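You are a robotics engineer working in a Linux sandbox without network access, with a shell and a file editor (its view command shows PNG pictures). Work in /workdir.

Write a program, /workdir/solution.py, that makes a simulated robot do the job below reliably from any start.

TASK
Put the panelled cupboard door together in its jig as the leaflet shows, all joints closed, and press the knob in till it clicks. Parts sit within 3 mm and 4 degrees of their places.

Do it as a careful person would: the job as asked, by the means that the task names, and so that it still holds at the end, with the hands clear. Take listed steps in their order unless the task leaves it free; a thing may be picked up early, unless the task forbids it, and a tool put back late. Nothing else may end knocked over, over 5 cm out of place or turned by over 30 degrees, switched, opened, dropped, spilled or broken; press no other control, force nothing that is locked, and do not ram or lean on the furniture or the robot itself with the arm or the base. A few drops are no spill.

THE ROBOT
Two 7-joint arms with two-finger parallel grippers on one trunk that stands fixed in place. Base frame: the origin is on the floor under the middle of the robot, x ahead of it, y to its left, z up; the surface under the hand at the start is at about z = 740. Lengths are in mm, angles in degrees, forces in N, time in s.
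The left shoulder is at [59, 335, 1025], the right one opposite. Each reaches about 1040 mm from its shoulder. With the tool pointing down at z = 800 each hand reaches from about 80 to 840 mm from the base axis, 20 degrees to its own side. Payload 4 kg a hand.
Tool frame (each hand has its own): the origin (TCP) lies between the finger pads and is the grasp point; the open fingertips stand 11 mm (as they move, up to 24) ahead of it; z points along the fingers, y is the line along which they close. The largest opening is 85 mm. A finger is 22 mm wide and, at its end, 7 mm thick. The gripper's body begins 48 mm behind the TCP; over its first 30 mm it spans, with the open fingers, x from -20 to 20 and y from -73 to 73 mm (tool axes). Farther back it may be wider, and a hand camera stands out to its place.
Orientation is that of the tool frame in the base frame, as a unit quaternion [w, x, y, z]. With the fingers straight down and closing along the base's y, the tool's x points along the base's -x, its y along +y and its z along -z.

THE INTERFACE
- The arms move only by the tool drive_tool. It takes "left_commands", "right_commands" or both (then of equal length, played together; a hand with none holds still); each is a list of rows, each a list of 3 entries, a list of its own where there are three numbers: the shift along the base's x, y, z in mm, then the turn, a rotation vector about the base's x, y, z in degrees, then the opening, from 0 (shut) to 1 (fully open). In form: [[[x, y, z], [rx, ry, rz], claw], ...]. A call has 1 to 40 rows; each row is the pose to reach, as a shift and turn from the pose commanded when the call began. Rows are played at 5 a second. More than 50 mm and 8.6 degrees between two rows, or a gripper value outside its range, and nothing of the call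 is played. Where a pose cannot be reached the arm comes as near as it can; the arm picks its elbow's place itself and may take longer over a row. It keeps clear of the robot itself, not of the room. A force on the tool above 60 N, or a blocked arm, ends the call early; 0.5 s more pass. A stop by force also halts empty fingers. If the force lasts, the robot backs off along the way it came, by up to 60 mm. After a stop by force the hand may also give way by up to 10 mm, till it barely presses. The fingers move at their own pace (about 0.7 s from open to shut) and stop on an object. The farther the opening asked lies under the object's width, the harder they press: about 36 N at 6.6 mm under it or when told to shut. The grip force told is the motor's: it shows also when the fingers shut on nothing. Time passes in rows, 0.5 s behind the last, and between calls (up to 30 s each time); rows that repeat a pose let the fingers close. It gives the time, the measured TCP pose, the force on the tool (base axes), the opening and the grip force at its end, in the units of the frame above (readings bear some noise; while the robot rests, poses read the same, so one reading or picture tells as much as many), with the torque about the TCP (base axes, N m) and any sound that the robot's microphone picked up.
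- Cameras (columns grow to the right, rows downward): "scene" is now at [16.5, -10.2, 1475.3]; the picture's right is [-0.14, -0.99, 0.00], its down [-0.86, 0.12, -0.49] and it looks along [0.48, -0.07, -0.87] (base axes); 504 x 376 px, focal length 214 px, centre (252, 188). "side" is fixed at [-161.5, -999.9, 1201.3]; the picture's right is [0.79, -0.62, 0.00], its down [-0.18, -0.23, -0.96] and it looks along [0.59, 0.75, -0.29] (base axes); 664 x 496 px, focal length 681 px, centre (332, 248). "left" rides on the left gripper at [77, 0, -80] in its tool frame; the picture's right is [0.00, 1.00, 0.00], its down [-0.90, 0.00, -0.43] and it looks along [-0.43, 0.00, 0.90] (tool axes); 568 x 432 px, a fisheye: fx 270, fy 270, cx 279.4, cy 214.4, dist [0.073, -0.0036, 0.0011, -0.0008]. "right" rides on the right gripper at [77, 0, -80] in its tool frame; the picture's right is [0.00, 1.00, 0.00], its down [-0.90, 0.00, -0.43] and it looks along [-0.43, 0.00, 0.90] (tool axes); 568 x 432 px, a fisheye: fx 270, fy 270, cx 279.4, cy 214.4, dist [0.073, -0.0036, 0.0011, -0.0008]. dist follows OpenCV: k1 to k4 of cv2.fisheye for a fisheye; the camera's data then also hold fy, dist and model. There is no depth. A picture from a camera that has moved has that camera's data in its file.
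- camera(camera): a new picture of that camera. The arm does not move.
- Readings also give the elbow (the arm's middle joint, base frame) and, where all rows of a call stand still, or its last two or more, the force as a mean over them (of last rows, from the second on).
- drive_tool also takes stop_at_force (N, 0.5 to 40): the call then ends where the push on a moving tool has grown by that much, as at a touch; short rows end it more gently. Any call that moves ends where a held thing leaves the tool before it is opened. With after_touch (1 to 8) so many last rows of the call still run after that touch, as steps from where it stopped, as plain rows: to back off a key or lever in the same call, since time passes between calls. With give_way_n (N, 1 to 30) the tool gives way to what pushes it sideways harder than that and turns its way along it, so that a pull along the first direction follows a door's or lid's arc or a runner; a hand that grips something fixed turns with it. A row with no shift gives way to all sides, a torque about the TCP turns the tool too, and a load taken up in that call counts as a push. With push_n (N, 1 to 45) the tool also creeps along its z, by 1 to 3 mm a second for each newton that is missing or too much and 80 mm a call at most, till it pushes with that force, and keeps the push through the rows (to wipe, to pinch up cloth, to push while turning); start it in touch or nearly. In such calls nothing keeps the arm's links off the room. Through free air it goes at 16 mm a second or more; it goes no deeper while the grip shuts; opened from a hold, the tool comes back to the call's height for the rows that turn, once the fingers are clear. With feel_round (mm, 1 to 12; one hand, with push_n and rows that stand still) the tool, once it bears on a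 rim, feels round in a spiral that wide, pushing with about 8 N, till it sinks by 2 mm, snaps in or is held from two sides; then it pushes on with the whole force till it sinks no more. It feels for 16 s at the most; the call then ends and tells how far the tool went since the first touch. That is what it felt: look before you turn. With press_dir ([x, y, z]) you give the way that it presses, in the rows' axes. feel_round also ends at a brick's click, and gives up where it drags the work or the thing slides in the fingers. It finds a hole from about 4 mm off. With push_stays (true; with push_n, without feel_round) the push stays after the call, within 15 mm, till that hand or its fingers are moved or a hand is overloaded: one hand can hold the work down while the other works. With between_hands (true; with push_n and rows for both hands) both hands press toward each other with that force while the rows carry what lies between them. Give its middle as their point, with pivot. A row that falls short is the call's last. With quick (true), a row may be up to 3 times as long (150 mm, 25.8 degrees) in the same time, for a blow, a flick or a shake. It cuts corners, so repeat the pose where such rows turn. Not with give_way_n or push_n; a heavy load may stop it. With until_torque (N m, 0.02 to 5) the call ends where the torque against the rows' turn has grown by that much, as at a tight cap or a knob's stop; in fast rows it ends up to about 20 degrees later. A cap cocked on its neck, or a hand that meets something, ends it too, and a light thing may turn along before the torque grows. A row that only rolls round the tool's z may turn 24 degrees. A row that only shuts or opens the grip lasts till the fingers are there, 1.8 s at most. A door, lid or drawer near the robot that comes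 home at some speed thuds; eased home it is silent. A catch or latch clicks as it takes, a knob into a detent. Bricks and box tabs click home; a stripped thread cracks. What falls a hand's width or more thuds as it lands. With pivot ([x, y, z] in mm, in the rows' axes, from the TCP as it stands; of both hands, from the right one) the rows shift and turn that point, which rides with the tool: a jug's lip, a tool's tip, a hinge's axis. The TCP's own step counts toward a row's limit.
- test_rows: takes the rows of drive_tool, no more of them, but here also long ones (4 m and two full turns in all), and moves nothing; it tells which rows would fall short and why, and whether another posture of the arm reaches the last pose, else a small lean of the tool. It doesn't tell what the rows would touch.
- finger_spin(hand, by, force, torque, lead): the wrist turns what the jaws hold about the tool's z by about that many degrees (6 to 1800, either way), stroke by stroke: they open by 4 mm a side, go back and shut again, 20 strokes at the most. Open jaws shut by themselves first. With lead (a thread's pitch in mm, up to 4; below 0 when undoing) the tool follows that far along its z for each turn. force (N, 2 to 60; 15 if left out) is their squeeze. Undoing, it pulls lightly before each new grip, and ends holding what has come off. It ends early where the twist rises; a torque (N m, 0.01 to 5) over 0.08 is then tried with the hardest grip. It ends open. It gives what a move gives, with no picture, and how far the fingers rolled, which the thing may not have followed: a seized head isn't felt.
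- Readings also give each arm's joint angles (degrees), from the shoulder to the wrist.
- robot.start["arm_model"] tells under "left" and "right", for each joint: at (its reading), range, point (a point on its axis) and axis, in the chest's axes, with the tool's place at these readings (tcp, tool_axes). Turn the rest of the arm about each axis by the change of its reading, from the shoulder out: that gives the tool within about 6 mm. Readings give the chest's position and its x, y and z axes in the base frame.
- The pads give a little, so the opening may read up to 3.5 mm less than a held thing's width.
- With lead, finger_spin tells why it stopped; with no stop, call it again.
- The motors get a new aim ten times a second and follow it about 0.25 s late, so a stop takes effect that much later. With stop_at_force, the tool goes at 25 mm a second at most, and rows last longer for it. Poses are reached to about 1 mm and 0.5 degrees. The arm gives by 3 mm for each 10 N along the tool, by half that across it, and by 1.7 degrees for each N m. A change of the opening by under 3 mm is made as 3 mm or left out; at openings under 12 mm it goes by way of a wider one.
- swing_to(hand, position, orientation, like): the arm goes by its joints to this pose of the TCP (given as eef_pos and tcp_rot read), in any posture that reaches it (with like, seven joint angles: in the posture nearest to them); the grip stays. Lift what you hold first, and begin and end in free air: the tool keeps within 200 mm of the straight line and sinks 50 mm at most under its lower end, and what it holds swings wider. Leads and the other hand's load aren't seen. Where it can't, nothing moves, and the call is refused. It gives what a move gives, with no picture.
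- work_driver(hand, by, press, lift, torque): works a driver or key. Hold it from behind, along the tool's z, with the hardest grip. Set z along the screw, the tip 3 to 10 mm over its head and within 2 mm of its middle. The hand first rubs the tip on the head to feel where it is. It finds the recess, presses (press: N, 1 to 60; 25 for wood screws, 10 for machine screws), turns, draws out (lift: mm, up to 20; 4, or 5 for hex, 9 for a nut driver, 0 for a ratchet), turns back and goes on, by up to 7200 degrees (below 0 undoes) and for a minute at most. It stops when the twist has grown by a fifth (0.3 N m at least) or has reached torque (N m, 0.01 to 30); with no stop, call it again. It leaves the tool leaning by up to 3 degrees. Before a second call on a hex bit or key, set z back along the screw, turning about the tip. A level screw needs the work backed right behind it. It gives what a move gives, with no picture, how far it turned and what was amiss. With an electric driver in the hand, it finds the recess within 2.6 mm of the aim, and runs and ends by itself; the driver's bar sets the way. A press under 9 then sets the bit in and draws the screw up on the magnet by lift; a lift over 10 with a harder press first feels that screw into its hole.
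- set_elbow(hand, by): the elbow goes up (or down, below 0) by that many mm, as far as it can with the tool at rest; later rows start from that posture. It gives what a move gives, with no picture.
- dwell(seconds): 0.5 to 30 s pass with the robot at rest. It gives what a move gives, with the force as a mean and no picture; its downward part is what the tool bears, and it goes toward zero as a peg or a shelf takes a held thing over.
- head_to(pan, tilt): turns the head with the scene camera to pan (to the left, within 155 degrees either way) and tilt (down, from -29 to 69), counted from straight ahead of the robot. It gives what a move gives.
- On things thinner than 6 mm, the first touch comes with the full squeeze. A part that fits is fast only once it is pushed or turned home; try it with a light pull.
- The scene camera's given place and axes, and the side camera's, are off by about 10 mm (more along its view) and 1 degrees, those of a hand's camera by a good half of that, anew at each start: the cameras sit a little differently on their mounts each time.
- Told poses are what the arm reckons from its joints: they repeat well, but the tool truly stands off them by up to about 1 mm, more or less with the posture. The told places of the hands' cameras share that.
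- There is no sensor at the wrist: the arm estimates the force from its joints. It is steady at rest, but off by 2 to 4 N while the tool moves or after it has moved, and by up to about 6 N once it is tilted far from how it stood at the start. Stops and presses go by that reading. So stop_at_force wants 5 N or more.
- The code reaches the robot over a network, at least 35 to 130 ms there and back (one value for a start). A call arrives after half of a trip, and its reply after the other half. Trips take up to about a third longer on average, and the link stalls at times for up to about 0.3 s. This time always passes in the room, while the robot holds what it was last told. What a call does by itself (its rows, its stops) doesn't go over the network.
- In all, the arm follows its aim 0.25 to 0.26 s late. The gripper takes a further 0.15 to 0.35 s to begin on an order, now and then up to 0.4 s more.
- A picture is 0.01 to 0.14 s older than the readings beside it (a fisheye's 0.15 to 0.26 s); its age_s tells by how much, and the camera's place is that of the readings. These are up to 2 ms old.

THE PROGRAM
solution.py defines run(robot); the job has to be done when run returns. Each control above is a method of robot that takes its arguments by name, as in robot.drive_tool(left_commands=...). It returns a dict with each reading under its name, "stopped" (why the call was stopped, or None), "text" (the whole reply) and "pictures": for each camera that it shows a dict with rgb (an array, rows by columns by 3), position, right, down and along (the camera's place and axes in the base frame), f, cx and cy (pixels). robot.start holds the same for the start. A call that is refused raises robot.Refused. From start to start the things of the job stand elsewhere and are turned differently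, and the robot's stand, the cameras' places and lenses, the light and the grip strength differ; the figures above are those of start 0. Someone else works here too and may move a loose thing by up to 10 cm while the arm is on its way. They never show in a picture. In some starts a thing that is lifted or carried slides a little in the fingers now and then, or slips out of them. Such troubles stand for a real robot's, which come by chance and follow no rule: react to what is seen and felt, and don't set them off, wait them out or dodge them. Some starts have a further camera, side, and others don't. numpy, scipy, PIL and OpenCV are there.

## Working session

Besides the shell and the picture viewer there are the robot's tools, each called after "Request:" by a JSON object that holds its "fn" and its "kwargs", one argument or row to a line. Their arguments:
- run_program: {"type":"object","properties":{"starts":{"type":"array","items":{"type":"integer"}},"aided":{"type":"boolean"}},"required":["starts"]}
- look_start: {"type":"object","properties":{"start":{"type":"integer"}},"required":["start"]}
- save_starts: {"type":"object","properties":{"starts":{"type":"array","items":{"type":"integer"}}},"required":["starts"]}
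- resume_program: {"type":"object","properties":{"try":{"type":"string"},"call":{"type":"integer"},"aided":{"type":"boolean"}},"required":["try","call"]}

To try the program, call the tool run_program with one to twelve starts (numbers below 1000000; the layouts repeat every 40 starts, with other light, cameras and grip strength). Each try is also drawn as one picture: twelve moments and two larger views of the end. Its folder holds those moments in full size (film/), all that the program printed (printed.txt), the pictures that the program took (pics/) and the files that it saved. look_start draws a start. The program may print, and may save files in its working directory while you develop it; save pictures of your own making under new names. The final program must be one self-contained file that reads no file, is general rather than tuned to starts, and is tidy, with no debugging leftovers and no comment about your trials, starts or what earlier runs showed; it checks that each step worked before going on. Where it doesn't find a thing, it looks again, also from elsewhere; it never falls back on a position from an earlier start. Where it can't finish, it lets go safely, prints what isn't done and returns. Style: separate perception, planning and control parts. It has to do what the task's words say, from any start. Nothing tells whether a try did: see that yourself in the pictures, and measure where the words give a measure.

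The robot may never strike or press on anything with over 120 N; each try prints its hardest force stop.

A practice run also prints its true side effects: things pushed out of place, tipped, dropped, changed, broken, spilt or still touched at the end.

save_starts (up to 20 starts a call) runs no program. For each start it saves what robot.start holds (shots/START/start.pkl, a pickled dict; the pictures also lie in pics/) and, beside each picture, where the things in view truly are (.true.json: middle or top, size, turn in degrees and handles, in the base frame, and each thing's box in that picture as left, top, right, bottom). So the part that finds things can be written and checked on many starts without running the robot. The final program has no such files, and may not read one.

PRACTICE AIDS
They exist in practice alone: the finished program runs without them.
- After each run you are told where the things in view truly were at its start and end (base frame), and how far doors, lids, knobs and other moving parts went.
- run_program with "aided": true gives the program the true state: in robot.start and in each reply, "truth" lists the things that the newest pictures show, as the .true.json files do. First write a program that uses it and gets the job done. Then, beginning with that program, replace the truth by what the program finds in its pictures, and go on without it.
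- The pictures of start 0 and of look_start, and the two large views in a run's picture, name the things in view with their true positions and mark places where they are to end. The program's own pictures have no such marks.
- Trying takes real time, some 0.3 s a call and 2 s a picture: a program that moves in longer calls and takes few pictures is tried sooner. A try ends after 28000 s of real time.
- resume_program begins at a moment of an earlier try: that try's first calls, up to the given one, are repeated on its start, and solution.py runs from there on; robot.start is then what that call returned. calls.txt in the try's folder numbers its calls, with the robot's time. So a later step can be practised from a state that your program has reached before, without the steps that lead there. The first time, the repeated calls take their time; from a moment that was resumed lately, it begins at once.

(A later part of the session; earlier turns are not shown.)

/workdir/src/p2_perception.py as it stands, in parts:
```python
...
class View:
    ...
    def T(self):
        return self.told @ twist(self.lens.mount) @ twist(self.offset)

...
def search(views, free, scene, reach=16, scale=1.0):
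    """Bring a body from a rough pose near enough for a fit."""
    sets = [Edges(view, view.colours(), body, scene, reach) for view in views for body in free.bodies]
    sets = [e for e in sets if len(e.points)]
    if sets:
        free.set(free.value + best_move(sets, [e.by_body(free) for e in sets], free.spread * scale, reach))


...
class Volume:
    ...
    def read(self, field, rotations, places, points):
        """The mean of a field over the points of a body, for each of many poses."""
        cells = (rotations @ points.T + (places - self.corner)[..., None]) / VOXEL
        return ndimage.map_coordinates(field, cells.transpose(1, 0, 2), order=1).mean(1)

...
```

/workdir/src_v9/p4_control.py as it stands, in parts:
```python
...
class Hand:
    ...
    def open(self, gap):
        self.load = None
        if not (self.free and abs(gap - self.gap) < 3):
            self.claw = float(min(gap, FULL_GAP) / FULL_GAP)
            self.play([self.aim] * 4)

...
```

```bash
cd /workdir; sed -n '/^class Hand/,/^class Pilot/p' src/p4_control.py; sed -n '/^class Scene/,/^def /p' src/p*.py
```

```text
class Hand:
    """One arm with its gripper and camera, and the part that it holds.

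    T is the tool's pose as read, aim the pose last asked of it, held the load's pose in the tool.
    """

    def __init__(self, rig, side):
        self.rig, self.side, self.name = rig, side, "left" if side == LEFT else "right"
        self.lens, self.claw = Lens(), 1.0
        self.chain = self.aim = self.load = self.grip = self.held = None

    @property
    def other(self):
        return self.rig.hands[-self.side]

    @property
    def free(self):
        return self.claw > 0

    def read(self, reply):
        w, x, y, z = reply[self.name + "_tcp_rot"]
        self.T = pose(Rotation.from_quat([x, y, z, w]).as_matrix(), reply[self.name + "_eef_pos"])
        self.gap = min(reply[self.name + "_finger_gap"], FULL_GAP)
        self.force = np.array(reply[self.name + "_contact_force"], float)
        self.joints = np.array(reply[self.name + "_joint angles"], float)
        self.elbow = np.array(reply[self.name + "_elbow"], float)
        if self.load:
            self.load.T = self.T @ self.held

    def gripper(self, T, own_view=False):
        return Body("hand", T, hand_shape(round(self.gap), own_view))

    def bodies(self, own_view=False):
        return [self.gripper(self.T, own_view), limb(wrists(self.T), self.elbow, 46),
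                limb(self.elbow, shoulder(self.side), 48)]

    def boxes(self):
        """The gripper and its load, in the tool's frame."""
        return Boxes([self.gripper(np.eye(4))] + ([self.load.at(self.held)] if self.load else []))

    def tool_for(self, T):
        """The tool pose that puts the held part at T."""
        return T @ inv(self.held)

    def look(self):
        self.rig.rest()
        picture = self.rig.call("camera", camera=self.name)["pictures"][self.name]
        return View(picture, self.lens, self.bodies(own_view=True) + self.other.bodies())

    # ---- Moves ----

    def rows(self, poses):
        steps = [step_between(self.aim, T) for T in poses]
        return {self.name + "_commands": [[move.tolist(), spin.tolist(), self.claw] for move, spin in steps]}

    def reaches(self, poses):
        return "fall short" not in self.rig.call("test_rows", **self.rows(poses))["text"]

    def move(self, goal, control, **arguments):
        """Call a control that takes this hand to a goal; tells why it stopped early, if it did."""
        stopped = self.rig.call(control, **arguments)["stopped"]
        if stopped and "stop_at_force" in arguments:
            way = step_between(self.aim, goal)[0]
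            share = step_between(self.aim, self.T)[0] @ way / (way @ way + 1e-9)
            self.aim = between(self.aim, goal, [share])[0]
        else:
            self.aim = self.T if stopped or distance(self.T, goal)[0] > 15 else goal
        self.rig.check_loads(stopped)
        return stopped

    def play(self, poses, **options):
        return self.move(poses[-1], "drive_tool", **self.rows(poses), **options)

    def check_arrival(self, stopped, goal, slack=8.0):
        length, angle = distance(self.T, goal)
        if stopped or length > slack or angle > slack / 2:
            raise Trouble(f"the {self.name} hand did not get through ({stopped or 'it fell short'})")

    def go(self, goal, within=2.5, slack=8.0):
        """Go straight through free air, and once take up what the arm then misses the goal by."""
        stopped = self.play(along_path([self.aim, goal], 25, 5))
        if not stopped and within < distance(self.T, goal)[0] < 12 and np.linalg.norm(self.force) < 12:
            self.aim = self.T
            stopped = self.play(along_path([self.aim, goal], 25, 5))
        self.check_arrival(stopped, goal, slack)

    def go_by(self, vector):
        self.go(shift(vector) @ self.aim)

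    def back_off(self):
        self.go_by(-RETREAT * self.aim[:3, 2])

    def swing(self, goal, posture):
        """Go to a pose by the joints; tells whether the robot would."""
        x, y, z, w = Rotation.from_matrix(goal[:3, :3]).as_quat().tolist()
        try:
            stopped = self.move(goal, "swing_to", hand=self.name, position=goal[:3, 3].tolist(),
                                orientation=[w, x, y, z], like=posture.tolist())
        except Refusal:
            return False
        self.check_arrival(stopped, goal)
        return True

    def feel(self, goal, force=8.0):
        """Go straight toward a pose till the push has grown by this force; tells whether it has."""
        rows = along_path([self.aim, goal], 4.0, 2.0)
        return any(self.play(piece, stop_at_force=force) for piece in np.array_split(rows, -(-len(rows) // 40)))

    def ease_to(self, goal, force=10.0):
        """Go to a pose by feel; tells whether the way was free.  The force is coarse, so one stop is not believed."""
        return any(not self.feel(goal, force) or distance(self.T, goal)[0] < 3 for _ in range(2))

    def press_till_click(self, way, room, most=26.0):
        """Push on step by step, while the other hand holds its place against it, up to this force or room.

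        Tells whether it has clicked.
        """
        holder, clicks = self.other, self.rig.clicks
        stand, start, force, aim = holder.T, self.T, self.force, holder.aim
        for _ in range(24):
            strayed, yielded = step_between(start, self.T)[0], step_between(stand, holder.T)[0]
            if self.rig.clicks > clicks or (force - self.force) @ way > most or (strayed - yielded) @ way > room:
                break
            goal = shift(1.5 * way - 0.7 * (strayed - way * (strayed @ way))) @ self.aim
            if self.with_other(goal, shift(np.clip(-yielded, -3, 3)) @ holder.aim):
                break
        self.with_other(self.T, aim)
        return self.rig.clicks > clicks

    def with_other(self, goal, others_goal):
        """Make a short step with both hands at once."""
        stopped = self.rig.call("drive_tool", **self.rows([goal] * 3), **self.other.rows([others_goal] * 3))["stopped"]
        self.aim, self.other.aim = (self.T, self.other.T) if stopped else (goal, others_goal)
        self.rig.check_loads(stopped)
        return stopped

    # ---- Fingers ----

    def open(self, gap):
        self.load = None
        if not (self.free and abs(gap - self.gap) < 3):
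            self.claw = float(min(gap, FULL_GAP) / FULL_GAP)
            self.play([self.aim] * 4)

    def shut(self, width):
        """Shut the fingers, and follow a thing that stands fast; tells whether they stopped on something this wide."""
        before, self.claw = self.T, 0.0
        self.play([self.aim] * 5)
        drawn = step_between(before, self.T)[0] @ self.T[:3, 1]
        if abs(drawn) > 0.6:
            self.play([shift(drawn * self.T[:3, 1]) @ self.aim])
        return -4.0 < self.gap - width < 2.5

    def let_go(self):
        self.open(release_gap(self.grip))
        self.back_off()

    def carry(self, part, grip):
        """From now on the part rides with this hand, centred and squared up by the pads."""
        held = inv(self.T) @ part.T @ grip.T
        squared = frame(np.cross(Y, held[:3, 2]), held[:3, 2] * (1, 0, 1), held[:3, 3] * (1, 0, 1))
        self.load, self.grip, self.held = part, grip, squared @ inv(grip.T)
        part.T = self.T @ self.held


class Pilot:
class Scene:
    """What stands where: the jig, things and unseen spaces to keep clear of, loose parts, and the door so far."""

    def __init__(self):
        self.jig = self.rack = None
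        self.furniture, self.clutter, self.unseen, self.loose, self.door = [], [], [], [], {}
        self.bench = obstacle("bench", shift(Z * BENCH), (0, 1400), span(1400), (-200, 0))

    def standing(self):
        return [body for body in (self.jig, self.rack) if body] + self.furniture + list(self.door.values())

    def things(self, without=None):
        return self.standing() + [body for body in self.loose if body is not without]

    def obstacles(self, without=None):
        return [self.bench] + self.clutter + self.unseen + self.things(without)


FULL_GAP = 85.0
CAMERA = frame(Y, (-0.43, 0, 0.90), (77, 0, -80))
DOWN = frame(-X, -Z)


def fingertip(gap):
```

```bash
cd /workdir; sed -n 212,320p src/p1_geometry.py; sed -n '/^def locate/,/^def /p;/^def nearest_views/,/^def /p;/^def find_furniture/,/^def /p' src/p2_perception.py; cat dev/frompics.py
```

```text
# Stiles and rails have x along their length, y across it toward the groove, z through their
# thickness.  A panel has x across, y upward.  The knob has x from its head toward its pin.
WIDTH, THICKNESS = 36.0, 20.0
STILE_LENGTH, RAIL_LENGTH, RAIL_PITCH = 300.0, 110.0, 132.0
GROOVE_WIDTH, GROOVE_DEPTH = 7.6, 6.0
TENON_LENGTH, TENON_WIDTH, TENON_THICKNESS = 18.0, 23.7, 6.4
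PANEL_WIDTH, PANEL_HEIGHT, PANEL_EDGE = 106.0, 121.0, 6.0
FIELD_WIDTH, FIELD_HEIGHT, FIELD_THICKNESS = 72.0, 89.0, 14.0
HOLE_PLACE, HOLE_RADIUS = np.array([66.0, -3.0, THICKNESS / 2]), 3.7
HEAD_RADIUS, HEAD_BACK, COLLAR, PIN_TIP = 14.4, -10.5, 19.7, 31.5
PLATE, JIG_TOP = 11.4, 37.2
RACK_FLOOR, RACK_TOP, RACK_PITCH = 8.0, 21.8, 70.0
EASED = 0.15  # the bars' arrises are eased, so that their outlines look this much smaller


def grooved_bar(length, grooves):
    xs, edge, face = span(length / 2 - EASED), WIDTH / 2 - EASED, THICKNESS / 2 - EASED
    core = (-edge + GROOVE_DEPTH * (grooves > 1), edge - GROOVE_DEPTH * (grooves > 0))
    return [block(xs, span(edge), (GROOVE_WIDTH / 2, face)),
            block(xs, span(edge), (-face, -GROOVE_WIDTH / 2)),
            block(xs, core, span(GROOVE_WIDTH / 2))]


def stile_shape(grooves, drilled=False):
    half = np.array([STILE_LENGTH, WIDTH, THICKNESS]) / 2
    return Shape(grooved_bar(STILE_LENGTH, grooves), [(-half, half)], 5.0,
                 [ring(HOLE_PLACE, HOLE_RADIUS, Z)] * drilled)


def rail_shape(grooves):
    half = np.array([RAIL_LENGTH, WIDTH, THICKNESS]) / 2
    tenons = np.array([half[0] + TENON_LENGTH - EASED, TENON_WIDTH / 2, TENON_THICKNESS / 2])
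    ends = [block(xs, span(tenons[1]), span(tenons[2]), 0.8)
            for xs in ((half[0] - 1.5, tenons[0]), (-tenons[0], 1.5 - half[0]))]
    return Shape(grooved_bar(RAIL_LENGTH, grooves) + ends, [(-half, half), (-tenons, tenons)], 3.0)


def panel_shape():
    """A panel's edges are rounded: only its outline is sharp, and that looks a little small."""
    tongue, field = np.array([[PANEL_WIDTH, PANEL_HEIGHT, PANEL_EDGE], [FIELD_WIDTH, FIELD_HEIGHT, FIELD_THICKNESS]]) / 2
    shape = Shape([block(*map(span, tongue - (1.2, 1.1, 0))), block(*map(span, field - (1.5, 1.5, 0)), 2.6)],
                  [(-tongue, tongue), (-field, field)])
    shape.creases[:] = False
    return shape


def knob_shape():
    return Shape([turned([(HEAD_BACK, 5.5), (-7.9, 12), (0, HEAD_RADIUS), (3.9, 13.1), (8.9, 7)]),
                  turned([(7.9, 7), (13.8, 7)]), turned([(13.8, 7), (17.9, 9.3), (COLLAR, 9.3)]),
                  turned([(COLLAR - 1, 3.7), (PIN_TIP - 1.5, 3.7), (PIN_TIP, 2.4)])], spacing=2.0)


def jig_shape():
    """The jig has its origin on the bench, under the middle of the door, and y along the door."""
    solids, zs = [block(span(44.8), span(171.8), (0, PLATE - 1.2), 0.0, "steel")], (PLATE - 1.4, JIG_TOP)
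    for end in (-1, 1):
        solids.append(block(span(10.4), span(8.6, 159.5 * end), zs, 3.3))
        solids += [block(span(11.65, 22.25 * side), span(39.05, 129.15 * end), zs, 3.3) for side in (-1, 1)]
    return Shape(solids)


def rack_shape():
    slot = RACK_PITCH / 2
    parts = [span(55), span(slot - 3.55), (slot + 3.55, 55), (-55, -slot - 3.55)]
    heights = [(0, RACK_FLOOR)] + [(RACK_FLOOR, RACK_TOP)] * 3
    return Shape([block(xs, span(60), zs) for xs, zs in zip(parts, heights)])


def shelf_shape():
    """The shelf behind the jig, from the foot of its front edge, with room for the leaflet that leans on it."""
    solids = [block((0, 210), span(250), (62, 78))] + [block((10.4, 190), span(8.6, y), (0, 62)) for y in (-230, 230)]
    leaflet = [((x, -212, low), (210, 212, high)) for x, low, high in ((22, 78, 160), (73, 160, 250), (129, 250, 350))]
    return Shape(solids, [(s.vertices.min(0), s.vertices.max(0)) for s in solids] + leaflet, 10.0)


def obstacle(kind, T, xs, ys, zs):
    return Body(kind, T, Shape([block(xs, ys, zs)], has_edges=False))


def make_shapes():
    return {"stile": stile_shape(0), "plain stile": stile_shape(1), "drilled stile": stile_shape(1, True),
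            "rail": rail_shape(0), "end rail": rail_shape(1), "middle rail": rail_shape(2),
            "panel": panel_shape(), "knob": knob_shape(), "jig": jig_shape(), "rack": rack_shape(),
            "shelf": shelf_shape()}


SHAPES = make_shapes()
BENCH = 740.0
BRINK = 277.0  # how far the bench's front edge lies before the middle of the jig


class Scene:
    """What stands where: the jig, things and unseen spaces to keep clear of, loose parts, and the door so far."""

    def __init__(self):
        self.jig = self.rack = None
        self.furniture, self.clutter, self.unseen, self.loose, self.door = [], [], [], [], {}
        self.bench = obstacle("bench", shift(Z * BENCH), (0, 1400), span(1400), (-200, 0))

    def standing(self):
        return [body for body in (self.jig, self.rack) if body] + self.furniture + list(self.door.values())

    def things(self, without=None):
        return self.standing() + [body for body in self.loose if body is not without]

    def obstacles(self, without=None):
        return [self.bench] + self.clutter + self.unseen + self.things(without)
def nearest_views(views, body, things, count=6):
    """The views that show most of a body, and largest."""
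    others = [thing for thing in things if thing is not body]
    points = apply(body.T, body.shape.skin[::len(body.shape.skin) // 24 + 1])
    worth = [view.sees(points, others).mean() / np.linalg.norm(view.T[:3, 3] - body.position) for view in views]
    return [views[k] for k in np.argsort(worth)[::-1][:count] if worth[k] > 0]


def locate(views, body, things, spread, axes=None, reach=16):
def locate(views, body, things, spread, axes=None, reach=16):
    """Fit a body to the views from a rough pose; gives the share of its edges that were found."""
    views = nearest_views(views, body, things)
    free = Free(body, spread, axes)
    if reach:
        search(views, free, things, reach)
    fit(views, [free], things)
    return free.match if free.count > 20 else 0.0


def looseness(part):
def find_furniture(views, scene):
    """Find the shelf behind the jig and the rack beside it."""
    shelf = Body("shelf", scene.jig.T @ shift((210, 30, 0)))
    locate(views, shelf, [scene.jig], on_bench(10, 1))
    scene.furniture = [shelf, obstacle("wall", shelf.T, (125, 210), span(900), (0, 900))]
    level = Slice(views, BENCH + RACK_TOP - 4)
    guesses = best_matches(level.oak, outline(SHAPES["rack"])[:1], np.arange(-20, 21, 5.0), count=3, least=0.3)
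    for _, T in guesses:
        rack = Body("rack", shift(Z * BENCH) @ T)
        if locate(views, rack, scene.standing() + racked_panels(rack), on_bench(5, 2.5)) > SURE:
            scene.rack = rack
            return


def racked_panels(rack):
"""Views from a run's pics folder (no tape needed)."""
import glob,json,os,cv2
exec(compile(open(os.environ.get('SOL','/workdir/solution.py')).read().split('\n_MANY')[0],'sol','exec'))
np.set_printoptions(precision=2,suppress=True,linewidth=170)
def load(run,a=0,b=10**9,lenses=None,gap=85):
    lenses=lenses or {'left':Lens(),'right':Lens()}
    cams=[int(l.split()[0]) for l in open(f'/workdir/runs/{run}/calls.txt') if l.split()[3]=='camera']
    files=sorted((f for f in glob.glob(f'/workdir/runs/{run}/pics/*.png') if not f.split('/')[-1].startswith('000_')),key=lambda f:int(f.split('/')[-1].split('_')[0]))
    out=[]
    for n,f in zip(cams,files):
        if a<=n<=b:
            j=json.load(open(f[:-3]+'json')); j['rgb']=cv2.imread(f)[...,::-1].copy(); side=f.split('_')[-1][:-4]
            v=View(j,lenses[side],[]); v.hands=[Body('hand',v.told@inv(CAMERA),hand_shape(gap,True))]; v.n,v.side=n,side; out.append(v)
    return out,lenses
def bearings(run):
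    views,lenses=load(run,0,130); views=views[:18]; sc=Scene()
    for l in lenses.values(): balance(l,[v for v in views[:8] if v.lens is l])
    jig=find_jig(views[:8]); m=calibrate(views[8:]+nearest_views(views[:8],jig,[],4),jig,list(lenses.values())); sc.jig=jig
    find_furniture(views,sc)
    return sc,views,lenses,m
def show(views,bodies,things,name='/tmp/o.png',half=90,zoom=2.4):
    ims=[]
    for v in views:
        im=cv2.resize(np.clip(v.raw[...,::-1],0,255).astype(np.uint8),None,fx=zoom,fy=zoom,interpolation=cv2.INTER_CUBIC)
        for b in bodies:
            e=Edges(v,v.colours(),b,things,4)
            if len(e.points):
                ok=np.abs(e.peaks()[0]).min(1)<1.3
                for p,o in zip(e.pixels,ok): cv2.circle(im,tuple(int(x) for x in (p+0.5)*zoom),1,(0,160,0) if o else (0,0,255),-1)
        c=(v.project(bodies[0].position)*zoom).astype(int); h=int(half*zoom); im=np.pad(im,((h,h),(h,h),(0,0)))
        c=np.clip(c,0,np.array(im.shape[1::-1])-2*h-1); im=im[c[1]:c[1]+2*h,c[0]:c[0]+2*h].copy(); cv2.putText(im,'%d %s'%(v.n,v.side[0]),(5,20),0,0.7,(255,0,0),2); ims.append(im)
    while len(ims)%3: ims.append(np.zeros_like(ims[0]))
    cv2.imwrite(name,np.vstack([np.hstack(ims[i:i+3]) for i in range(0,len(ims),3)]))
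```

```bash
cd /workdir; sed -n '/^class Pilot/,$p' src/p4_control.py; cat runs/036_start214/printed.txt; cat runs/036_start229/printed.txt; cat runs/036_start232/printed.txt
```

```text
class Pilot:
    """Takes the hands through free air, clear of the scene and of each other."""

    def __init__(self, rig, scene):
        self.rig, self.scene, self.random = rig, scene, np.random.default_rng(0)

    def round_about(self, hand):
        return Boxes(self.scene.obstacles(hand.load) + hand.other.bodies() + TRUNK)

    def step_out(self, hand):
        out = way_out(hand.side, hand.aim, hand.boxes(), self.round_about(hand))
        if out is not hand.aim and hand.reaches([out]):
            hand.go(out, slack=40)

    def set_gap(self, hand, gap):
        """Change an empty hand's opening, out in free air."""
        if abs(gap - hand.gap) >= 3:
            self.step_out(hand)
        hand.open(gap)

    def try_travel(self, hand, goal, then=(), later=None, persist=False):
        """Go to the goal, if there is a clear way, in a posture that reaches the further poses and suits a later one."""
        carried, fixed, laden = hand.boxes(), self.round_about(hand), hand.load is not None
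        if clearance(goal, carried, fixed)[0] < 1:
            return False
        if hand.other.free and clearance(along_path([goal, goal, *then], 25, 15), carried, Boxes(hand.other.bodies())).min() < 20:
            return False
        gate = way_out(hand.side, goal, carried, fixed)
        choices = best_postures(hand.side, [gate, goal, *then], hand.joints, laden, later)
        airway = Airway(hand.chain, carried, fixed, laden, self.random)
        choices = [q for q in choices if airway.clear(q[None], lambda tools: -20)[0]][:4]
        if choices:
            self.step_out(hand)
        brinks = [self.scene.jig.position[0] - BRINK + 70, None] if laden else [None]
        attempts = [(posture, brink, 12) for brink in brinks for posture in choices]
        for posture, brink, rounds in attempts + [(posture, None, 150) for posture in choices[:2 * persist]]:
            stops = airway.find(hand.joints, posture, brink, rounds)
            if stops and self.fly(hand, airway, stops, gate) and (gate is goal and not then or hand.reaches([goal, *then])):
                if gate is not goal:
                    hand.go(goal)
                return True
        return False

    def fly(self, hand, airway, stops, goal, halvings=2):
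        """Swing through the postures to the goal; a swing that is too wide, or refused with a load, is halved."""
        for a, b in zip(stops, stops[1:]):
            T = goal if b is stops[-1] else hand.chain.forward(b[None])[0][0]
            if airway.too_wide(a, b):
                arrived = self.fly(hand, airway, [a, halfway(a, b), b], T, halvings)
            else:
                arrived = hand.swing(T, b) or airway.laden and halvings and self.fly(
                    hand, airway, [a, halfway(a, b), b], T, halvings - 1)
            if not arrived:
                return False
        return True

    def reach(self, hand, goal, then=(), later=None):
        """As try_travel; failing that, with the other hand out of the way, and an empty one by way of home."""
        if self.try_travel(hand, goal, then, later):
            return True
        if hand.other.free:
            self.park(hand.other)
        return (self.try_travel(hand, goal, then, later, persist=True)
                or not hand.load and self.park(hand) and self.try_travel(hand, goal, then, later))

    def travel(self, hand, goal, then=()):
        if not self.reach(hand, goal, then):
            raise Trouble(f"the {hand.name} hand finds no way to {goal[:3, 3].round()}")

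    def approach(self, ways, gap, start_of):
        """Bring a free hand to the start of the first of these (cost, side, tool pose, ...) ways that it gets to."""
        tried = []
        for _, side, tool, *rest in ways:
            if len(tried) < 5 and all(side != other or distance(tool, T)[1] > 22 for other, T in tried):
                tried.append((side, tool))
                hand = self.rig.hands[side]
                self.set_gap(hand, gap)
                if self.reach(hand, start_of(tool), [tool]):
                    return hand, tool, *rest
        raise Trouble("no hand gets to its place")

    def park(self, hand):
        return distance(hand.T, home(hand.side))[0] < 20 or self.try_travel(hand, home(hand.side), persist=True)

    def view_of(self, points, toward, away, hands=None, cone=40, reserved=()):
        """A list with one view of the points from about this direction and distance; empty if none is had.

        Whichever free hand is best placed takes it; it stays clear of the reserved bodies.
        """
        posts = []
        for hand in [hand for hand in hands or self.rig.hands.values() if hand.free]:
            busy = [] if hand.other.free else hand.other.bodies()
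            fixed = Boxes(self.scene.obstacles() + busy + list(reserved) + TRUNK)
            posts += [(cost, hand.side, T) for cost, T in viewpoints(
                hand.side, hand.T, points, toward, away, self.scene.things() + busy[:1], fixed, cone)]
        for _, side, T in sorted(posts, key=lambda post: post[0])[:6]:
            hand = self.rig.hands[side]
            self.set_gap(hand, FULL_GAP)
            if self.try_travel(hand, T) or hand.other.free and self.park(hand.other) and self.try_travel(hand, T):
                return [hand.look()]
        return []
Looking again, since the plain stile slipped out of the left hand.
Looking again, since the knob slipped out of the right hand.
Looking again, since the right hand did not get through (stopped (right hand): the force on the tool passed its limit at 71 N (the readings are from after the stop); the commanded pose is now the measured one).
Looking again, since the right hand did not get through (stopped (right hand): the force on the tool passed its limit at 66 N (the readings are from after the stop); the commanded pose is now the measured one).
Looking again, since no panel can be taken.
Looking again, since no panel can be found.
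Looking again, since no panel can be found.
Looking again, since no panel can be found.
Looking again, since no panel can be found.
Looking again, since no panel can be found.
Giving up, since no panel can be found.
Not done: left panel, top stile, knob.
Looking again, since the panel cannot be made out in the hand.
Looking again, since the left hand did not get through (it fell short).
Looking again, since the rail is not where it should be.
Looking again, since no end rail can be found.
The door is together and its knob is in.
Looking again, since the end rail slipped out of the left hand.
Looking again, since the left panel does not go in.
Looking again, since the drilled stile slipped out of the right hand.
Looking again, since the drilled stile slipped out of the right hand.
The door is together and its knob is in.
```

```bash
cd /workdir; sed -n '/^@dataclass/,/^STAGES/p;/^class Slot/,/^STAGES/p;/^def make_slots/,/^STAGES/p' src/p3_planning.py | head -70; cat dev/hooks.py; ls runs | tr '\n' ' '
```

```text
class Slot:
    """A place in the door: the part's pose in the jig, its way in, and what guides it there."""

    def __init__(self, name, kind, T, way, travel, mates):
        self.name, self.kind, self.T, self.way, self.travel, self.mates = name, kind, T, way, travel, mates


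def door_slots():
    shoulders = PLATE + WIDTH
    top = frame(Y, -X, Z * (shoulders + RAIL_LENGTH + WIDTH / 2))
    rails = ("right rail", "middle rail", "left rail")
    slots = [Slot("bottom stile", "plain stile", frame(-Y, -X, Z * (PLATE + WIDTH / 2)), -Z, JIG_TOP - PLATE, ())]
    for name, place in zip(rails, (-1, 0, 1)):
        T = frame(-Z if place > 0 else Z, -X, (0, place * RAIL_PITCH, shoulders + RAIL_LENGTH / 2))
        slots.append(Slot(name, "end rail" if place else "middle rail", T, -Z, TENON_LENGTH, ("bottom stile",)))
    for name, place, mates in (("right panel", -1, rails[:2]), ("left panel", 1, rails[1:])):
        T = frame(-Y, -X, (0, place * RAIL_PITCH / 2, shoulders - GROOVE_DEPTH + PANEL_HEIGHT / 2))
        slots.append(Slot(name, "panel", T, -Z, GROOVE_DEPTH + RAIL_LENGTH + TENON_LENGTH, mates))
    slots.append(Slot("top stile", "drilled stile", top, -Z, TENON_LENGTH, rails))
    slots.append(Slot("knob", "knob", shift(apply(top, HOLE_PLACE) - COLLAR * X), X, PIN_TIP - COLLAR, ("top stile",)))
    return {slot.name: slot for slot in slots}


SLOTS = door_slots()
STAGES = [["bottom stile"], ["right rail", "middle rail", "left rail"], ["right panel", "left panel"],
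_FR=[None]
_wrap(_G,'fit',before=lambda v,f,*a,**k: _FR.__setitem__(0,f))
_wrap(_G,'calibrate',lambda r,s,v,j,l: dlog('calibrate %.2f'%r,len(v),j.position,_rv(j.T),[x.mount for x in l]))
_wrap(Scout,'take_stock',lambda r,s,me,*a: [dlog('  stock',b.kind,b.position,b.T[:3,0],b.T[:3,1]) for b in me.scene.loose]+[dlog('  clutter',[(b.position[:2].round().tolist(),b.shape.boxes[0,1].round().tolist()) for b in me.scene.clutter])])
_wrap(_G,'groove_depth',lambda r,s,*a: dlog('  groove %.2f'%r))
_wrap(_G,'likeliest',lambda r,s,v,g,t,*a: g[0][0].kind=='knob' and dlog('  likeliest',g[0][0].kind,r.position if r else None))
_wrap(Joiner,'install',before=lambda me,pl: pl and dlog('INSTALL',pl[0].slot.name,'%.1f'%pl[0].cost))
_wrap(Porter,'lay_down',before=lambda me,h,g: dlog('LAY',h.load.kind,g[:3,3],g[:3,0]))
_wrap(Porter,'hand_over',before=lambda me,h,p: dlog('HANDOVER',p.meeting[:3,3],p.meeting[:3,0],p.pick.grip.T[:3,3],p.grip.T[:3,3]))
_wrap(Scout,'measure_load',before=lambda me,h,*a,**k: h.held.copy(),after=lambda r,s,me,h,v,*a,**k: dlog('  load',len(v),'moved(tool)',(h.held@inv(s))[:3,3],_rv(h.held@inv(s)),'match %.2f %.2f'%(_FR[0][0].match,_FR[0][0].proof),_FR[0][0].count,'err',_FR[0][0].error[:3],'cam',[np.abs(x.offset[:3]).max().round(1).item() for x in v],'rest',[round(f.match,2) for f in _FR[0][1:]]))
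_wrap(Scout,'check_place',before=lambda me,p,*a: p.T.copy(),after=lambda r,s,me,p,*a: dlog('  place',*step_between(s,p.T),'match %.2f'%_FR[0][0].match,_FR[0][0].count))
_wrap(Hand,'feel',before=lambda h,*a: h.T.copy(),after=lambda r,s,h,g,*a: dlog('  feel',h.name,a,r,'went',h.T[:3,3]-s[:3,3],'left',g[:3,3]-h.T[:3,3],'F',h.force))
_wrap(Fitter,'short_of_seat',after=lambda r,*a: dlog('  short %.2f'%r))
_wrap(Trouble,'__init__',before=lambda me,*a: dlog('TROUBLE',*a,'(last fit %.2f %d)'%(_FR[0][0].match,_FR[0][0].count) if _FR[0] else ''))
_wrap(Pilot,'try_travel',after=lambda r,s,me,h,g,*a,**k: r or dlog('  no way',h.name,h.T[:3,3].round(),g[:3,3].round(),g[:3,2]))
_wrap(Pilot,'view_of',after=lambda r,s,me,p,t,*a,**k: dlog('  post',r and unit(r[0].T[:3,3]-np.atleast_2d(p).mean(0)),unit(t)))
def _sw(r,s,h,g,q):
    e=np.abs(h.joints-q).max()
    if e>15: dlog('  swing off',h.name,q.round(),h.joints.round())
_wrap(Hand,'swing',after=_sw)
_wrap(Porter,'take',before=lambda me,p,o: dlog('TAKE',p.kind,p.position,o[0][0].side,'cost %.1f'%o[0][0].cost,'toolz',o[0][0].tool(p)[:3,2],'w %.0f'%o[0][0].grip.width,'open %.0f'%o[0][0].opening,'rough'*o[0][0].grip.rough),after=lambda r,s,me,p,o: dlog('  taken option',[x[0] for x in o].index(r),'gap',me.rig.hands[r.side].gap,me.rig.hands[r.side].joints.round()))
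_wrap(Scout,'looks_home',after=lambda r,s,me,v,p,sl: dlog('  looks_home',r,_FR[0][0].value,'%.2f'%_FR[0][0].match,_FR[0][0].count))
_wrap(Closer,'close',after=lambda r,s,me,p,sl,v: dlog('CLOSED',sl.name))
_wrap(Closer,'push',before=lambda me,p,sl: dlog('PUSH',sl.name))
_wrap(Hand,'shut',after=lambda r,s,h,w: dlog('  shut',h.name,'%.1f'%w,h.gap,h.force))
_wrap(Hand,'with_other',after=lambda r,s,h,*a: dlog('  press',h.T[:3,3],h.force,h.other.T[:3,3],h.other.force))

_wrap(Porter,'shove',before=lambda me,p,w: dlog('SHOVE',p.kind,p.position))
_wrap(Pilot,'approach',after=lambda r,s,*a: dlog('  approach',r[0].name,r[1][:3,3],r[1][:3,2],r[1][:3,1],*r[2:]))
_wrap(_G,'find_stray',after=lambda r,s,v,k,p,*a: dlog('STRAY',k,p[:2],r and (r.position,r.T[2,:3])))
_wrap(KnobFitter,'probe',after=lambda r,s,me,n: dlog('  probe',np.round(n,1),r,me.hand.T[:3,3],me.hand.force,me.helper.T[:3,3],me.helper.force))
_wrap(_G,'presence',after=lambda r,s,v,b,t: (r<PRESENT.get(b.family,0)+0.12 or b.kind=='panel') and r>0.3 and dlog('    presence',b.kind,b.position.round(),'%.2f'%r))
_wrap(Scout,'check_rails',after=lambda r,s,me,v: me.struck and dlog('STRUCK',[b.position for b in me.struck]))
002_start1 004_start0 005_start0 006_start0 007_start0 008_start0 008_start1 008_start10 008_start13 008_start27 008_start33 009_start0 010_start0 011_start0 011_start2 011_start3 011_start5 012_start0 012_start12 012_start13 012_start40 013_start12 014_start12 015_start12 016_start40 017_start40 018_start40 019_start40 020_start42 020_start43 020_start44 020_start46 020_start47 020_start49 021_start41 021_start48 021_start50 021_start51 021_start54 021_start55 021_start56 021_start57 021_start58 021_start59 021_start60 021_start61 022_start62 022_start63 022_start64 022_start65 022_start66 022_start67 022_start68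 022_start69 022_start70 022_start71 022_start72 022_start73 023_start0 024_start66 025_start66 026_start66 027_start68 028_start107 028_start108 028_start74 028_start75 028_start76 028_start77 028_start78 028_start79 028_start81 028_start84 028_start85 028_start96 029_start121 029_start124 029_start126 029_start127 029_start129 029_start130 029_start133 029_start135 029_start137 029_start139 029_start142 029_start146 030_start135 031_start135 032_start127 033_start130 034_start139 035_start160 035_start162 035_start163 035_start165 035_start168 035_start171 035_start172 035_start174 035_start176 035_start178 035_start183 035_start185 036_start200 036_start205 036_start211 036_start214 036_start217 036_start220 036_start223 036_start226 036_start229 036_start232 036_start235 036_start238 
```

```bash
cd /workdir; cat > /tmp/sl.py <<'E'
import glob,re
for f in sorted(glob.glob('/workdir/runs/0[23]*/log.txt')):
    if int(f.split('/')[-2][:3])<22: continue
    L=open(f).read().split('\n'); cur=None; seq=[]
    for l in L:
        m=re.search(r'INSTALL (\w+ ?\w*) ',l)
        if m:
            if cur and 'panel' in cur: print(f.split('/')[-2],cur,seq)
            cur=m.group(1); seq=[]
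        m=re.search(r'short (-?[\d.]+)',l)
        if m: seq.append(round(float(m.group(1))))
E
python /tmp/sl.py | awk '{k=$0; sub(/^[^\[]*/,"",k); if (k ~ /[0-9][0-9]/ ) print; else n++} END{print n, "plain"}'
```

```text
022_start70 right panel [134, 134, 134, 0, 0]
022_start72 left panel [40, 40, 40, 37, 37, 37, 37, 37, 37, 43, 43, 43, 42, 42, 42, 40, 40, 40, 39, 39, 39]
028_start85 left panel [16, 16, 16, 16, 15, 15, 16, 14, 14, 16, 16, 16, 16, 15, 15, 16, 15, 15, 16, 15, 15]
029_start126 right panel [35, 34, 34, 41, 40, 40, 16, 16, 16, 131, 131, 131, 131, 131, 131, 16, 15, 15, 16, 16, 16]
184 plain
```

```bash
cd /workdir; sed -n '/^def door_play/,/^def /p;/^class Free/,/^def /p;/^def engaged/,/^def /p;/^def press_points/,/^def /p' src/p2_perception.py src/p3_planning.py; cat > /tmp/sl.py <<'E'
import glob,re,numpy as np
V=[]
for f in sorted(glob.glob('/workdir/runs/0[23]*/log.txt')):
    if int(f.split('/')[-2][:3])<28: continue
    cur=None
    for l in open(f):
        m=re.search(r'INSTALL (\w+ ?\w*) ',l)
        if m: cur=m.group(1)
        m=re.search(r'load (\d).*rest \[(.*)\]',l)
        if m and m.group(2) and cur and ('panel' in cur or 'top' in cur):
            V.append((cur,int(m.group(1)),[float(x) for x in re.findall(r'\d\.\d+',m.group(2))]))
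import collections
for k in ('right panel','left panel','top stile'):
    a=[v[2] for v in V if v[0]==k and v[1]>1]; n=collections.Counter(map(len,a)); print(k,n)
    for L in n:
        b=np.array([x for x in a if len(x)==L]); print(L,np.percentile(b,[0,2,10,50],axis=0).round(2).T.tolist())
E
python /tmp/sl.py
```

```text
class Free:
    """Bodies that a fit may move as one, with their spread along and about a frame's axes."""

    def __init__(self, bodies, spread, axes=None):
        self.bodies = [bodies] if isinstance(bodies, Body) else list(bodies)
        self.axes = shift(self.bodies[0].position) if axes is None else axes
        self.spread = np.array(spread, float)
        self.starts = [body.T for body in self.bodies]
        self.value = np.zeros(6)
        self.match = self.proof = self.count = 0
        self.error = self.spread

    def set(self, value):
        self.value = value
        motion = self.axes @ twist(value) @ inv(self.axes)
        for body, start in zip(self.bodies, self.starts):
            body.T = motion @ start


def on_bench(place, yaw):
def door_play(scene):
    """The jig and the door's parts, set to their true places, with the play that each has there."""
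    frees = [Free(scene.jig, (0.001,) * 6)]
    for name, body in scene.door.items():
        body.T = scene.jig.T @ SLOTS[name].T
        foot = shift(np.r_[body.position[:2], BENCH + PLATE])
        frees.append(Free(body, (0.5, 0.5, 0.2, 0.1, 0.4, 0.15 if body.kind.endswith("stile") else 0.7), foot))
    return frees


def seat(slot, jig, door):
def engaged(part, slot, jig):
    """Whether a part stands in its slot, home or not."""
    for symmetry in SYMMETRIES[slot.kind]:
        move, spin = step_between(jig.T @ slot.T @ symmetry, part.T)
        short = -move @ slot.way
        if -4 < short < slot.travel - 2 and np.linalg.norm(move + short * slot.way) < 4 and np.linalg.norm(spin) < 12:
            return True
    return False


def press_points(slot, jig):
def press_points(slot, jig):
    """Places on top of a seated part at which it is pressed home."""
    skin = apply(jig.T @ slot.T, SHAPES[slot.kind].skin)
    top = np.r_[skin.mean(0)[:2], skin[:, 2].max()]
    return [top + place * jig.T[:3, 1] for place in ((-70, 70, -70) if slot.kind.endswith("stile") else (0,))]


def pokes(point, jig, rise, fixed):
right panel Counter({5: 103, 6: 3})
5 [[0.8, 0.82, 0.84, 0.9], [0.66, 0.67, 0.75, 0.97], [0.0, 0.0, 0.0, 0.91], [0.0, 0.15, 0.67, 0.88], [0.0, 0.0, 0.0, 0.24]]
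6 [[0.84, 0.84, 0.85, 0.87], [0.8, 0.81, 0.83, 0.95], [0.89, 0.89, 0.9, 0.93], [0.92, 0.92, 0.92, 0.93], [0.89, 0.89, 0.89, 0.89], [0.76, 0.76, 0.77, 0.81]]
left panel Counter({6: 70, 5: 8})
6 [[0.78, 0.79, 0.84, 0.91], [0.77, 0.8, 0.87, 0.94], [0.0, 0.26, 0.8, 0.89], [0.0, 0.0, 0.0, 0.92], [0.72, 0.82, 0.86, 0.91], [0.52, 0.55, 0.62, 0.86]]
5 [[0.85, 0.85, 0.86, 0.94], [0.95, 0.95, 0.96, 0.98], [0.0, 0.0, 0.0, 0.0], [0.55, 0.55, 0.57, 0.92], [0.87, 0.87, 0.88, 0.92]]
top stile Counter({7: 89})
7 [[0.4, 0.47, 0.84, 0.94], [0.07, 0.11, 0.78, 0.86], [0.0, 0.0, 0.69, 0.91], [0.0, 0.0, 0.82, 0.93], [0.0, 0.54, 0.82, 0.91], [0.0, 0.36, 0.59, 0.84], [0.0, 0.48, 0.66, 0.93]]
```

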